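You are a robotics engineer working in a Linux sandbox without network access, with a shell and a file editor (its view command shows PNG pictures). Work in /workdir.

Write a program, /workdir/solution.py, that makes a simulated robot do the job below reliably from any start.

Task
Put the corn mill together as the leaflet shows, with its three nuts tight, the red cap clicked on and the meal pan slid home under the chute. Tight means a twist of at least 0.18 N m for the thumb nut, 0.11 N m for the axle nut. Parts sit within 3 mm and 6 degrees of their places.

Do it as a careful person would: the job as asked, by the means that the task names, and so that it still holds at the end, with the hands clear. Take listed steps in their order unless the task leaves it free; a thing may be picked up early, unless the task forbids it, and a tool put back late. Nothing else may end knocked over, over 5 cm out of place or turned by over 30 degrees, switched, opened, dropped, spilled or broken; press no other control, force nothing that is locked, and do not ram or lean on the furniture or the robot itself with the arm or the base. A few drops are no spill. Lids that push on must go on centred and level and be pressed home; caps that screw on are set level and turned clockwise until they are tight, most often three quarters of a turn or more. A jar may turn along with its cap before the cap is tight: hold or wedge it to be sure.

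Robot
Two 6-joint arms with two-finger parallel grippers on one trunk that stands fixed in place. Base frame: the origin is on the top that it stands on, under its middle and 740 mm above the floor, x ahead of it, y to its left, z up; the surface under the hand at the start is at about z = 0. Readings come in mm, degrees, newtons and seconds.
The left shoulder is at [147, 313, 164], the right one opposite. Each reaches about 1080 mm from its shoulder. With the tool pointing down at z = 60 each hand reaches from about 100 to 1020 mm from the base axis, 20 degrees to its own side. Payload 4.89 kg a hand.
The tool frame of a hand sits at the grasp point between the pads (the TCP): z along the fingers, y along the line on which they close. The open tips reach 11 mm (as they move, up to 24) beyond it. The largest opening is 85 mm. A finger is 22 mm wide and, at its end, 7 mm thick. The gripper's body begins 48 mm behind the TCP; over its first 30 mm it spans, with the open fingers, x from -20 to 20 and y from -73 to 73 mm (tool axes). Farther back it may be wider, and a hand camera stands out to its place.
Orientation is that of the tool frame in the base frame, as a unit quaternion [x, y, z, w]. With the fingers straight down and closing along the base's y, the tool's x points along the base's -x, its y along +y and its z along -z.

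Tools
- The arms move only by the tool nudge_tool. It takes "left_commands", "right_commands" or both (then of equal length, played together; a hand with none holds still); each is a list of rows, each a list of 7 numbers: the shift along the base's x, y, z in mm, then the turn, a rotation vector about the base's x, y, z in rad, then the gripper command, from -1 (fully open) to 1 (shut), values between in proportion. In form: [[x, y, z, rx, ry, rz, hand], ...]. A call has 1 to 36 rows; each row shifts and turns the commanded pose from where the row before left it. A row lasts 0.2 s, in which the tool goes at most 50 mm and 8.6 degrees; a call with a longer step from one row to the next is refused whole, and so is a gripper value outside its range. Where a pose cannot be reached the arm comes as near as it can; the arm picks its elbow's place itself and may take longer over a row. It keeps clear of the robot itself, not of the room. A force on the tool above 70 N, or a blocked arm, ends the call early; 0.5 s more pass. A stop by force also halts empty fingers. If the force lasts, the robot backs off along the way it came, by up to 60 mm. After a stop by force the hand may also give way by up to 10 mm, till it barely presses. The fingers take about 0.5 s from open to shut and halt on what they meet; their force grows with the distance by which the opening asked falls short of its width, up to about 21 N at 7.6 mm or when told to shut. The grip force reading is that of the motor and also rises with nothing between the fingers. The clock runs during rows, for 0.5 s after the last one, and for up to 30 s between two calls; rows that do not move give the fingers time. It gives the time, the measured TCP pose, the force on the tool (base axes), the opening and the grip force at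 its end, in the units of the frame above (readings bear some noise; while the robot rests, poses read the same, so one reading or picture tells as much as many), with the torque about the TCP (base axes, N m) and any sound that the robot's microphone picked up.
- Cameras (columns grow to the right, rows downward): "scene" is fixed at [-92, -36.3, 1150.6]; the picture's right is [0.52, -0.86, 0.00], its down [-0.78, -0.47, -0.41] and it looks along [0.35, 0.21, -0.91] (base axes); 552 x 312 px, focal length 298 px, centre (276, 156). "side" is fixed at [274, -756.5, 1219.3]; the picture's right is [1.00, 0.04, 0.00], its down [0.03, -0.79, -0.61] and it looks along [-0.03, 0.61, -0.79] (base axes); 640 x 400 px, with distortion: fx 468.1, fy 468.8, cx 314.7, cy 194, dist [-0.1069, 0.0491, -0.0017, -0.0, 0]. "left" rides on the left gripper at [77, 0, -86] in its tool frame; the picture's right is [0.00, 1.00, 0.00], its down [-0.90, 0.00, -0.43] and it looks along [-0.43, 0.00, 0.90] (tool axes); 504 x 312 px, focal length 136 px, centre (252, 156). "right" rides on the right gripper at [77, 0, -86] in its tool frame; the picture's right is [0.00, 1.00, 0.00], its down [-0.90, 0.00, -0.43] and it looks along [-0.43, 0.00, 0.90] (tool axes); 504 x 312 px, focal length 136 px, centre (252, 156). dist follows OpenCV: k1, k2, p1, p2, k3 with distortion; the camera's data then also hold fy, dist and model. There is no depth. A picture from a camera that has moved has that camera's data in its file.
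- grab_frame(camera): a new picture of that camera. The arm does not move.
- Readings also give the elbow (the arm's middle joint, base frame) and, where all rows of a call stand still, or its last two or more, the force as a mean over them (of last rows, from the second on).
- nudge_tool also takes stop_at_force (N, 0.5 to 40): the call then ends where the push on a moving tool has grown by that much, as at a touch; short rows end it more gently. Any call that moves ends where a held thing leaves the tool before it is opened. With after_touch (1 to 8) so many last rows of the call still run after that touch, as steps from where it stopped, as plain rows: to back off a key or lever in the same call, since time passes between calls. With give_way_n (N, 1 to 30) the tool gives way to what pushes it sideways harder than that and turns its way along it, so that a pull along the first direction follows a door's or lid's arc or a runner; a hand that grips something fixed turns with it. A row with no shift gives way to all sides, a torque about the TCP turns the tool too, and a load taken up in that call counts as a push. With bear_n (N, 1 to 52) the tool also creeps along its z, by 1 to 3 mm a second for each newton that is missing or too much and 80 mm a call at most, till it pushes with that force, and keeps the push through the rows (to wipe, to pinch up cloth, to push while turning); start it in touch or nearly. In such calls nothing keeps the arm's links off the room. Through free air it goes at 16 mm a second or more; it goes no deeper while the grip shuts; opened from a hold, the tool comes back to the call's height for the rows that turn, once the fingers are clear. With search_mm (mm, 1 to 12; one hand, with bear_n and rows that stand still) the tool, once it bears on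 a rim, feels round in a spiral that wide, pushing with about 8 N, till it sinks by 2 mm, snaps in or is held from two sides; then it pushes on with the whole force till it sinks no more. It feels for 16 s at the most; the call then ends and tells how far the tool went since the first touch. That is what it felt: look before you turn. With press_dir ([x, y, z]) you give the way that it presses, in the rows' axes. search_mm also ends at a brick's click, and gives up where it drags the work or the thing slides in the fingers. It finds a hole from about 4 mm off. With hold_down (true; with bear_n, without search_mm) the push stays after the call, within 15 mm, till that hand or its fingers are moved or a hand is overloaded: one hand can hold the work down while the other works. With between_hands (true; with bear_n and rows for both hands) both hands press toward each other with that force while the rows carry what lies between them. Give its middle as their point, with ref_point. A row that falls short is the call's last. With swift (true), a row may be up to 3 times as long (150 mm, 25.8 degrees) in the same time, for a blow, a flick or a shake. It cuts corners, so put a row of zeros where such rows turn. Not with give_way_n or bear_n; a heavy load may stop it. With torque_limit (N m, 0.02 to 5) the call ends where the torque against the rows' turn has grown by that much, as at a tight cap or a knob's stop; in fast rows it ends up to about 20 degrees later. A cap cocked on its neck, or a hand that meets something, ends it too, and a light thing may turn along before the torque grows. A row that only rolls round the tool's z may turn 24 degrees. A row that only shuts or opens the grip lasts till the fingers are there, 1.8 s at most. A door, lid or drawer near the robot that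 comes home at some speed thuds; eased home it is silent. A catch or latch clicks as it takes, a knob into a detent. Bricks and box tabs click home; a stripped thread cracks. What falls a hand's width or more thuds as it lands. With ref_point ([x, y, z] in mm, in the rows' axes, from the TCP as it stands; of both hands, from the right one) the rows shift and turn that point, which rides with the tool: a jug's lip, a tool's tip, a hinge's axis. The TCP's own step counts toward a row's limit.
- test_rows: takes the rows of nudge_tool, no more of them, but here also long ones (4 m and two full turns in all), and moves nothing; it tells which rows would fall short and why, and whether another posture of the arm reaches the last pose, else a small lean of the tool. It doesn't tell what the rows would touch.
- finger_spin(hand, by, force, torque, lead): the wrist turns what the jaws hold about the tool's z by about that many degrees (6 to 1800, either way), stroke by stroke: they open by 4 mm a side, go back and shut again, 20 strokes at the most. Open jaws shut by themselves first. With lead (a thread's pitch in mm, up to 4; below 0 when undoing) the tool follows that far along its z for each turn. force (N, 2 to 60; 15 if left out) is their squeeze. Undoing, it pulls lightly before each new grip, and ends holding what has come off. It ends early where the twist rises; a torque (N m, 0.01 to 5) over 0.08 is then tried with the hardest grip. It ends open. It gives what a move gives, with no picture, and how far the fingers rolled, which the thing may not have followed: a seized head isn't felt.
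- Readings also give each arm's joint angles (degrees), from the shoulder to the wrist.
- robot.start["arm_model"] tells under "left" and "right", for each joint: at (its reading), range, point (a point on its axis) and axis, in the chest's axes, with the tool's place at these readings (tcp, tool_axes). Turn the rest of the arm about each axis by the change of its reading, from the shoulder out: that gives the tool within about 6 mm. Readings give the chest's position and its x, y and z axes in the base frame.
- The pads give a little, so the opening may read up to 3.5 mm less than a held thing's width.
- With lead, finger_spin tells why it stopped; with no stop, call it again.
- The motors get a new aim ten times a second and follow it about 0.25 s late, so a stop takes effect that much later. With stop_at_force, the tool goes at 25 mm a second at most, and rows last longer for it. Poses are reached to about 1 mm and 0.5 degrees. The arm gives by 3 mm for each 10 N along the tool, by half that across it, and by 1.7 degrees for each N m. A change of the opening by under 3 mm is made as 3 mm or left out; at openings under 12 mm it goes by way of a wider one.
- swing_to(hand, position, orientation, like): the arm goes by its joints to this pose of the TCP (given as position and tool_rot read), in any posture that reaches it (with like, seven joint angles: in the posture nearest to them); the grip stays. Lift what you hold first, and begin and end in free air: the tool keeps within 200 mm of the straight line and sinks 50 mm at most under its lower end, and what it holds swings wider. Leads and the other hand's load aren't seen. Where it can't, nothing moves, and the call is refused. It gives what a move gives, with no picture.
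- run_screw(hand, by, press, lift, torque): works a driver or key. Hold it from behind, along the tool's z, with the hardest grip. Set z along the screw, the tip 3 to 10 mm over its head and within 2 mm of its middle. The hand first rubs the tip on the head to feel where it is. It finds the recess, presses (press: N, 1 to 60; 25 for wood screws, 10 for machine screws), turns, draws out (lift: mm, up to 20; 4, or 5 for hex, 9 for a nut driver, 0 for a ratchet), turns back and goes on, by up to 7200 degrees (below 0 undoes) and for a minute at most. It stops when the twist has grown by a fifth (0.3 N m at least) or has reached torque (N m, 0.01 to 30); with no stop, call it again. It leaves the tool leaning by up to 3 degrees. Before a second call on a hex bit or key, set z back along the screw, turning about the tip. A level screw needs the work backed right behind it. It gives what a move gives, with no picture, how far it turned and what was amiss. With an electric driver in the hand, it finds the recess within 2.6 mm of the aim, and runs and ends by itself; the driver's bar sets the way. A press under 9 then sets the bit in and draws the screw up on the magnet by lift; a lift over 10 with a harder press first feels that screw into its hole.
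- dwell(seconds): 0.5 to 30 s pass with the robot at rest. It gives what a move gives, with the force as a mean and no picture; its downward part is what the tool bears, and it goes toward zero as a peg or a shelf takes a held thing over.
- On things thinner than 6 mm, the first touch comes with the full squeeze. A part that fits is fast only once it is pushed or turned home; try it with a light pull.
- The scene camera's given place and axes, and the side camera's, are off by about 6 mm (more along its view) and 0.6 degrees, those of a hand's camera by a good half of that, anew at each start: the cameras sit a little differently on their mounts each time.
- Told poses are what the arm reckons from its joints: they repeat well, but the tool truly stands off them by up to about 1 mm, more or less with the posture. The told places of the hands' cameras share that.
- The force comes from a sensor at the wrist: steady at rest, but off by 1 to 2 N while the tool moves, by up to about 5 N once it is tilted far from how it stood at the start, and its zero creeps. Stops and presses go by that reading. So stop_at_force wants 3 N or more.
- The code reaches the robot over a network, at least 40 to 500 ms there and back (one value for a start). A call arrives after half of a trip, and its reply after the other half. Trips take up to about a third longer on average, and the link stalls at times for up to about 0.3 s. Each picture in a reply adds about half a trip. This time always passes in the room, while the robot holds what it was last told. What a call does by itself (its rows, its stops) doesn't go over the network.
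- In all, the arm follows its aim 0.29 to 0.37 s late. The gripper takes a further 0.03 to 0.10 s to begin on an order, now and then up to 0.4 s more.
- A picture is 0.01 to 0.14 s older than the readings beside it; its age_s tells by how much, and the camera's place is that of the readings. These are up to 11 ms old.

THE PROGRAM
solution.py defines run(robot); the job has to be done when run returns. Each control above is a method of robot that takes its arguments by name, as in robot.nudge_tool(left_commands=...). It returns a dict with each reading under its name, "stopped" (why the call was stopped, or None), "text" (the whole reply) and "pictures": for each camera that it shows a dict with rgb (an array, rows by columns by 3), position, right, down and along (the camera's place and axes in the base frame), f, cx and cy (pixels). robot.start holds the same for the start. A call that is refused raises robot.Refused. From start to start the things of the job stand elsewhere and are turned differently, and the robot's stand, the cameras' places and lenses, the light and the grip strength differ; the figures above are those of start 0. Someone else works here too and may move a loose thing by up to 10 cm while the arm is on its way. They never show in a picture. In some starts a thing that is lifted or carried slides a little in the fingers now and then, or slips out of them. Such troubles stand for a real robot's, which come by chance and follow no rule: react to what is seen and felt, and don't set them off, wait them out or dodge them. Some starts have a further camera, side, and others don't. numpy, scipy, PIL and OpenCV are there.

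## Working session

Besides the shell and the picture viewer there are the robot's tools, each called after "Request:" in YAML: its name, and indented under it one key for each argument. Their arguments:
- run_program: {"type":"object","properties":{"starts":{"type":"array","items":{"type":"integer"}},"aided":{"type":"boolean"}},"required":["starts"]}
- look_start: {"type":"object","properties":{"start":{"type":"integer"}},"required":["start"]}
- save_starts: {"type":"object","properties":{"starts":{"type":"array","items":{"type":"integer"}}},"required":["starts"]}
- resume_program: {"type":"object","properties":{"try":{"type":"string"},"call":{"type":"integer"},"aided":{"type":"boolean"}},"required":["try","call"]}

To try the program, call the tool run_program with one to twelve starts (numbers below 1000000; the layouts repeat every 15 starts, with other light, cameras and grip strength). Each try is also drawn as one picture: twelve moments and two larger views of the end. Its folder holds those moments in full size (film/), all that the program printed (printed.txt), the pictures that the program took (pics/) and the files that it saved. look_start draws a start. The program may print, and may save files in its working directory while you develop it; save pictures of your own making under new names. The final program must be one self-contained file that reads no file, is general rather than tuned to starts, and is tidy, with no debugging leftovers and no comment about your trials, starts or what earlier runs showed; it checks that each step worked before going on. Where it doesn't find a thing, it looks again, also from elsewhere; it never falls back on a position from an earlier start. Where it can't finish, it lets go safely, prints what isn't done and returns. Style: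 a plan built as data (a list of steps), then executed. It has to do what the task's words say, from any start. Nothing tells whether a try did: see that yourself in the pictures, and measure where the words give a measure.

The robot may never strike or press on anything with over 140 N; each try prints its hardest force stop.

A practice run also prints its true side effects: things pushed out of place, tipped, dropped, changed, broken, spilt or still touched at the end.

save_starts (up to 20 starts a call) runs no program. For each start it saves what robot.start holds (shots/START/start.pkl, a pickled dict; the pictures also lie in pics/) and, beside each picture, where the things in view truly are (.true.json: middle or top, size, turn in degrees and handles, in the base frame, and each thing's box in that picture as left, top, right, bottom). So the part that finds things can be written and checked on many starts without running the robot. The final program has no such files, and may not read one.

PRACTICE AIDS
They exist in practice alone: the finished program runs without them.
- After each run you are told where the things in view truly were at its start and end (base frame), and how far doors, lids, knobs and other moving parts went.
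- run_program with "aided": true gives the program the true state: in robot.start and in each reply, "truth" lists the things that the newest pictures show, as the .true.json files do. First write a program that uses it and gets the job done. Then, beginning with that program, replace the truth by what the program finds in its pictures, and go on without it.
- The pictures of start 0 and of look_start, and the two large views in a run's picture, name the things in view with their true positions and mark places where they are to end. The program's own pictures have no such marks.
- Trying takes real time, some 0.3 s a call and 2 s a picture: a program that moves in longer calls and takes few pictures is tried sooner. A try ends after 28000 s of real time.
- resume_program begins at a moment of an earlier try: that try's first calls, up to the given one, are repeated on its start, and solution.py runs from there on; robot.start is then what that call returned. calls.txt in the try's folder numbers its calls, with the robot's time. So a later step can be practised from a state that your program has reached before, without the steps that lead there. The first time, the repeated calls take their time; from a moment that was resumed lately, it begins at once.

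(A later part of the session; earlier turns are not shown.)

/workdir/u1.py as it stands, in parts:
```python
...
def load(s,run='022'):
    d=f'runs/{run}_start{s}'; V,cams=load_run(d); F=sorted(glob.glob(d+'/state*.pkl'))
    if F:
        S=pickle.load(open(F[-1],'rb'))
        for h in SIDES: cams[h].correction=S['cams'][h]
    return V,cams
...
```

View /workdir/v/w10.png

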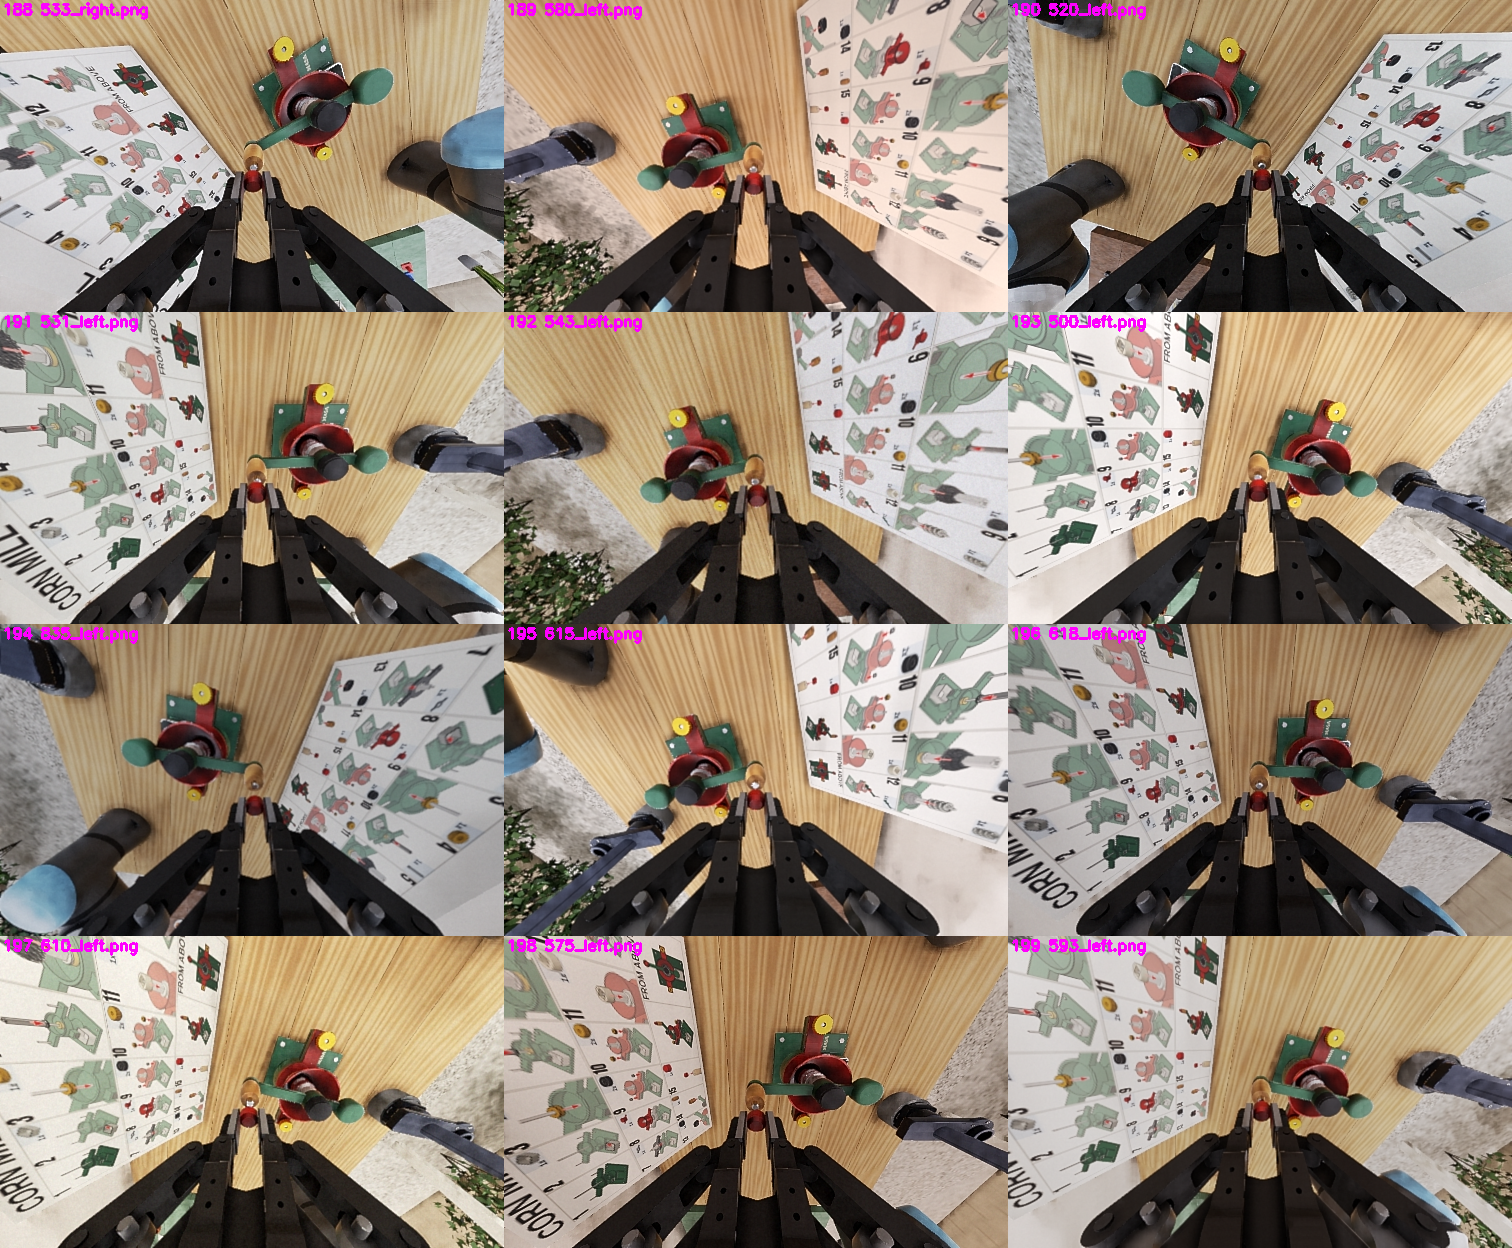

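```bash
cd /workdir && python - <<'EOF'
import cv2,glob,json,numpy as np
ims=[]
for s,ks in ((197,(276,296,316,402)),(199,(247,266,290,346))):
    for k in ks:
        f=glob.glob(f'runs/046_start{s}/pics/{k}_*.png')[0]
        im=cv2.imread(f)[0:220,110:400]; im=cv2.resize(im,None,fx=1.45,fy=1.45,interpolation=cv2.INTER_CUBIC); cv2.putText(im,f"{s} {k}",(2,14),0,.5,(255,0,255),2); ims.append(im)
cv2.imwrite('v/w10.png',np.vstack([np.hstack(ims[i:i+4]) for i in range(0,8,4)]))
EOF
```

```text
(no output)
```

View /workdir/v/w10.png

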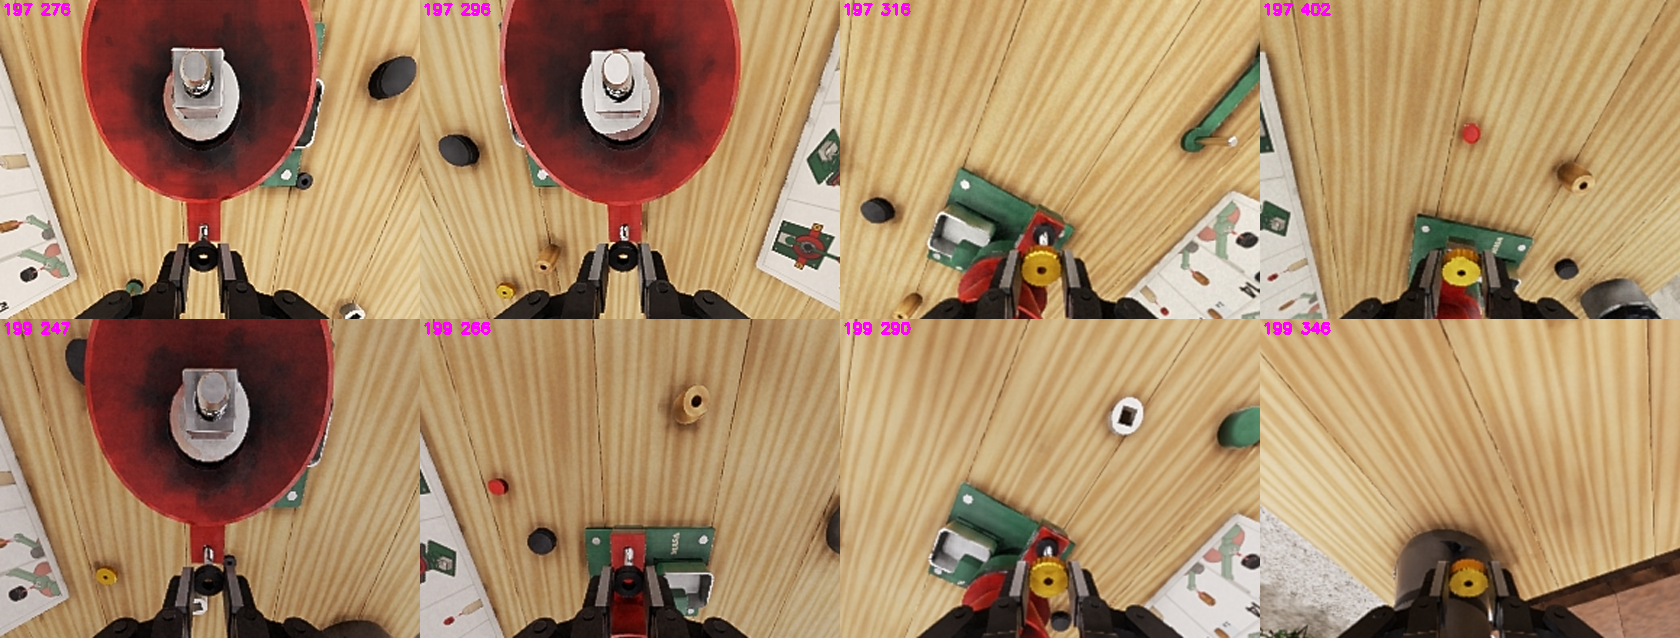

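```bash
cd /workdir && for s in 194 195 196 198; do echo "== $s"; ls runs/046_start$s/pics | grep png | sed 's/.png//; s/_left/L/; s/_right/R/' | tr '\n' ' '; echo; done
```

```text
== 194
000L 000R 000_scene 000_side 004L 007L 009L 012L 014L 017L 019L 022L 024L 027L 029L 032L 036R 038R 041R 043R 046R 048R 051R 053R 056R 058R 061R 066R 070R 073R 076R 090R 093R 096R 099R 109R 113R 117R 120R 122R 133R 136R 140R 142R 150R 155L 159L 162L 164L 174L 177L 181L 183L 196R 200R 203R 205R 217R 220R 223R 226R 237R 241R 244R 246R 258R 261R 264R 266R 363R 366R 373R 375R 377R 379R 383R 385R 388R 390R 394R 397R 400R 410R 412R 414R 416R 420R 424R 427R 436R 438R 441R 443R 446L 448L 450L 452L 454L 457R 459R 462R 464R 466R 469R 471R 474R 476R 480R 483R 486R 497L 499L 501L 503L 507L 510L 513L 524R 526R 528R 530R 536L 539L 542L 552L 554L 556L 559L 563L 566L 569L 580R 583R 587R 597R 599R 601R 603R 607R 610R 613R 616R 700R 703R 706R 708R 720L 723L 726L 729L 739L 742L 745L 747L 793L 796L 799L 801L 815R 817R 819R 821R 826L 830L 833L 835L 
== 195
000L 000R 000_scene 000_side 005L 008L 010L 013L 015L 018L 021L 024L 026L 029L 031L 034L 038R 040R 043R 045R 048R 050R 053R 055R 058R 060R 063R 068R 072R 075R 078R 092R 095R 098R 101R 111R 115R 119R 122R 124R 139L 142L 146L 157L 160L 164L 175L 178L 181L 184L 193L 198R 202R 205R 207R 225L 228L 231L 243R 252L 256L 259L 262L 264L 277R 281R 284R 286R 298R 301R 304R 306R 316R 319R 322R 324R 333R 337R 340R 342R 390L 393L 396L 398L 457R 460R 463R 465R 477L 480L 484L 486L 497L 500L 503L 514L 517L 520L 522L 570L 573L 576L 578L 591L 594L 597L 607L 610L 613L 615L 
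== 196
000L 000R 000_scene 000_side 004L 007L 009L 012L 014L 017L 020L 022L 024L 027L 029L 033R 036R 038R 041R 043R 046R 049R 051R 053R 056R 058R 066L 069L 073L 076L 090L 093L 096L 099L 107L 111L 115L 118L 123L 126L 129L 132L 136L 140L 143L 145L 160L 163L 166L 168L 175L 184R 187R 190R 201R 204R 207R 209R 229R 232R 235R 238R 252R 255R 258R 260R 272R 275R 279R 281R 292R 295R 299R 301R 312R 315R 318R 321R 376L 379L 382L 384L 437L 440L 443L 453L 456L 459L 461L 474L 477L 480L 482L 521L 524L 528L 538L 541L 544L 546L 591L 594L 597L 599L 610L 613L 616L 618L 
== 198
000L 000R 000_scene 000_side 004L 007L 009L 012L 014L 017L 020L 022L 024L 027L 029L 033R 036R 038R 041R 043R 046R 049R 051R 053R 056R 058R 062L 065L 067L 070L 072L 075L 079R 081R 084R 086R 088R 091R 098R 101R 109R 111R 114R 116R 120R 124R 127R 129R 144R 147R 150R 152R 160R 165L 168L 172L 174L 184L 187L 190L 192L 200L 204L 207L 211L 213L 228L 231L 234L 237L 250R 253R 256R 258R 270R 273R 276R 278R 290R 293R 296R 298R 310R 313R 316R 318R 383R 386R 389R 391R 446R 449R 452R 454R 473L 476L 479L 481L 493L 496L 499L 501L 547L 550L 553L 555L 567L 570L 573L 575L 
```

```bash
cd /workdir && python - <<'EOF'
import cv2,glob,json,numpy as np
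ims=[]
for s,ks in ((195,(139,146,157,175,193,225,228,231,243,252)),(196,(115,118,123,136)),(198,(62,65)),(194,(363,366,373,394))):
    for k in ks:
        f=glob.glob(f'runs/046_start{s}/pics/{k:03d}_*.png')[0]; j=json.load(open(f[:-3]+'json'))
        im=cv2.imread(f); im=cv2.resize(im,None,fx=.8,fy=.8,interpolation=cv2.INTER_AREA); cv2.putText(im,f"{s} {k} {np.round(j['position'])}",(2,14),0,.5,(255,0,255),2); ims.append(im)
cv2.imwrite('v/w10.png',np.vstack([np.hstack(ims[i:i+4]) for i in range(0,20,4)]))
EOF
```

```text
(no output)
```

View /workdir/v/w10.png

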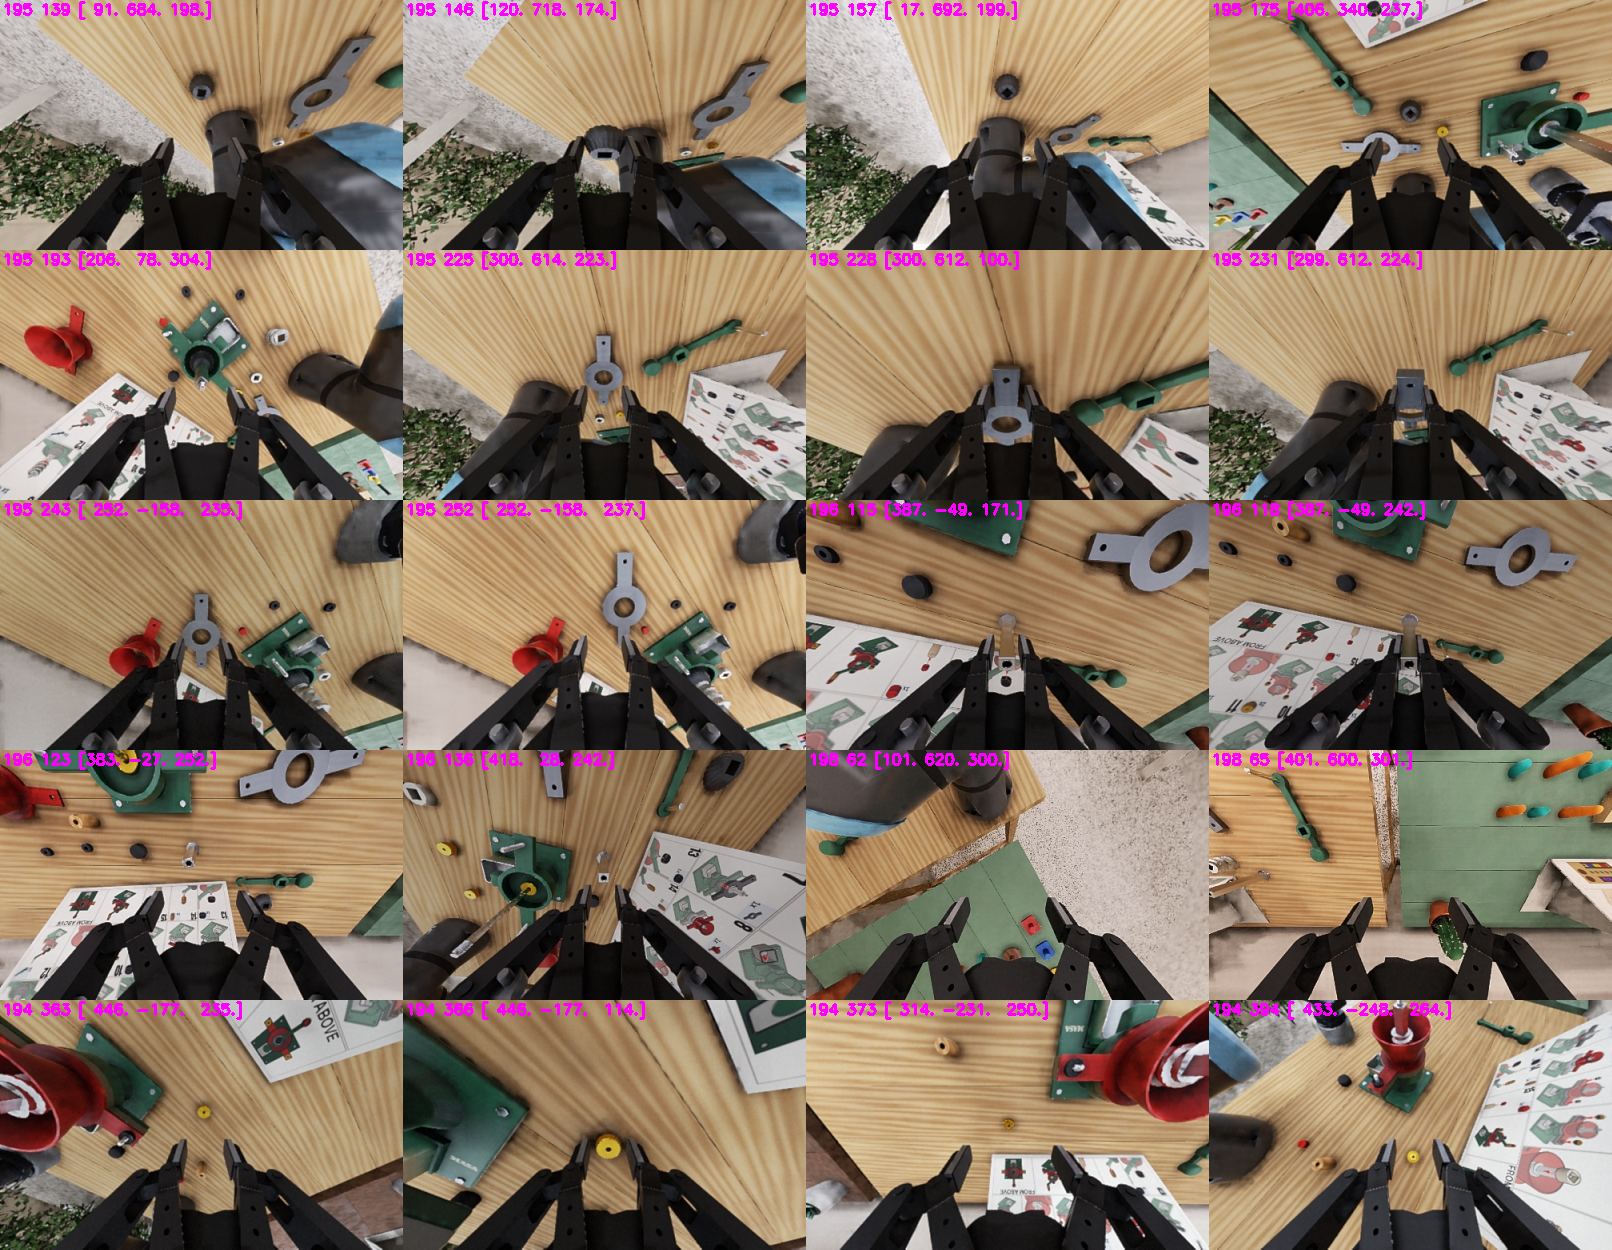

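```bash
cd /workdir && cmp solution.py runs/046_start188/solution.py && echo same; grep -n "#" solution.py | grep -v "# ----" | cut -c1-150; grep -n -i "start [0-9]\|trial\|debug\|truth\|aided\|earlier\|pickle\|imwrite\|print(" solution.py; cat src/40_robot.py
```

```text
same
128:# Weights on red, green and blue (with the table at 1, 1, 1) under which a colour stands out by about 1.
129:# WOOD tells lit wood from shadow and is blind to the grain; NOT_BLACK is the same for all but the darkest shades.
335:# The worm's sides and ends mirror the table, so only its upper half looks pale.
352:# The same parts as gripped by their ends, for when they have rolled up against something.
355:# The parts that look much the same whichever way up they are: their exact shape, their bore and their colour.
914:# The match from which a thing counts as found, and that for a small, dark oblong, for which a shadow may pass.
1200:# Camera places (x, y on the arm's own side, z), with the hand's yaw and tilt, for looking over the table.
1205:# Tool places (x, z) and yaws over the mill, for calibrating a camera.
1207:# The tool's distances and leans for looking round a place on the table, and at a part from close by.
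1210:# The heights on the mill at which a dropped part may come to rest.
2128:            print(f"{step.kind.name}: {setback}")
2139:        print(f"The hands could not be parked: {reason}")
2150:        print(f"Not done: {', '.join(step.kind.name for step in todo)} ({reason})")


# ---------------------------------------------------------------- driving an arm

ROWS_A_CALL = 36
FALLEN_SHORT = 8.0


class Arm:
    """One arm with its hand: what it reads and its basic moves."""

    def __init__(self, robot, side, readings):
        self.robot, self.side, self.readings = robot, side, readings
        self.opening, self.aim, self.load, self.heard_click = self.width, self.pose, None, False

    @property
    def pose(self):
        frame = pose(self.readings[f"{self.side}_position"])
        frame[:3, :3] = Rotation.from_quat(self.readings[f"{self.side}_tool_rot"]).as_matrix()
        return frame

    @property
    def joints(self):
        return np.array(self.readings[f"{self.side}_joint angles"], float)[[0, 1, 3, 4, 5, 6]]

    @property
    def width(self):
        return self.readings[f"{self.side}_gripper_width"]

    @property
    def twist(self):
        return self.readings[f"{self.side}_torque"][2]

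    @property
    def roll_room(self):
        """How far the wrist can still turn clockwise and anticlockwise."""
        roll = SIDES[self.side] * self.joints[5]
        return JOINT_HIGH[5] + roll, JOINT_HIGH[5] - roll

    def call(self, control, **arguments):
        try:
            reply = getattr(self.robot, control)(**arguments)
        except self.robot.Refused as refusal:
            raise Setback(f"{control} was refused: {refusal}") from refusal
        self.readings.update(reply)
        self.heard_click |= any(sound in str(reply.get("heard")) for sound in ("snap", "click"))
        return reply

    def commands(self, start, poses):
        """The rows that lead from start through the poses."""
        hand = float(np.clip(1 - 2 * self.opening / FULL_OPENING, -1, 1))
        rows = [[*(b[:3, 3] - a[:3, 3]), *turn_between(a, b), hand] for a, b in zip([start, *poses], poses)]
        return np.array(rows).tolist()

    def can_follow(self, poses):
        """Whether the robot itself finds all the poses in reach, from one to the next."""
        poses = list(poses)[::-1][::len(poses) // ROWS_A_CALL + 1][::-1]
        reply = self.call("test_rows", **{f"{self.side}_commands": self.commands(self.aim, poses)})
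        return "fall short" not in reply["text"]

    def follow(self, poses, **options):
        """Runs through the poses, a row each, and returns why it stopped early, if it did."""
        rows, stopped = self.commands(self.aim, poses), None
        while rows and not stopped:
            stopped = self.call("nudge_tool", **{f"{self.side}_commands": rows[:ROWS_A_CALL]}, **options)["stopped"]
            rows = rows[ROWS_A_CALL:]
        if not stopped and "bear_n" not in options and length(self.pose[:3, 3] - poses[-1][:3, 3]) > FALLEN_SHORT:
            stopped = "it fell short"
        self.aim = self.pose if stopped or "bear_n" in options else poses[-1]
        return stopped

    def move(self, goal, step=40.0, **options):
        return self.follow(line(self.aim, goal, step), **options)

    def stay(self, rows=1, **options):
        return self.follow([self.aim] * rows, **options)

    def open_to(self, opening):
        self.opening = opening
        return self.stay()

    def align(self, goal, within=0.3):
        """Comes down on a pose from the same side each time, which takes up the play in the joints."""
        outward = unit((goal[:3, 3] - [60, 420 * SIDES[self.side], 0]) * [1, 1, 0])
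        above = shifted(goal, 2 * np.cross(UP, outward) + 3 * UP)
        for _ in range(3):
            stopped = self.follow([*line(self.aim, above, 25), above, goal])
            self.aim = self.pose
            if stopped or gap(self.pose, goal) < within:
                break
        return stopped
```

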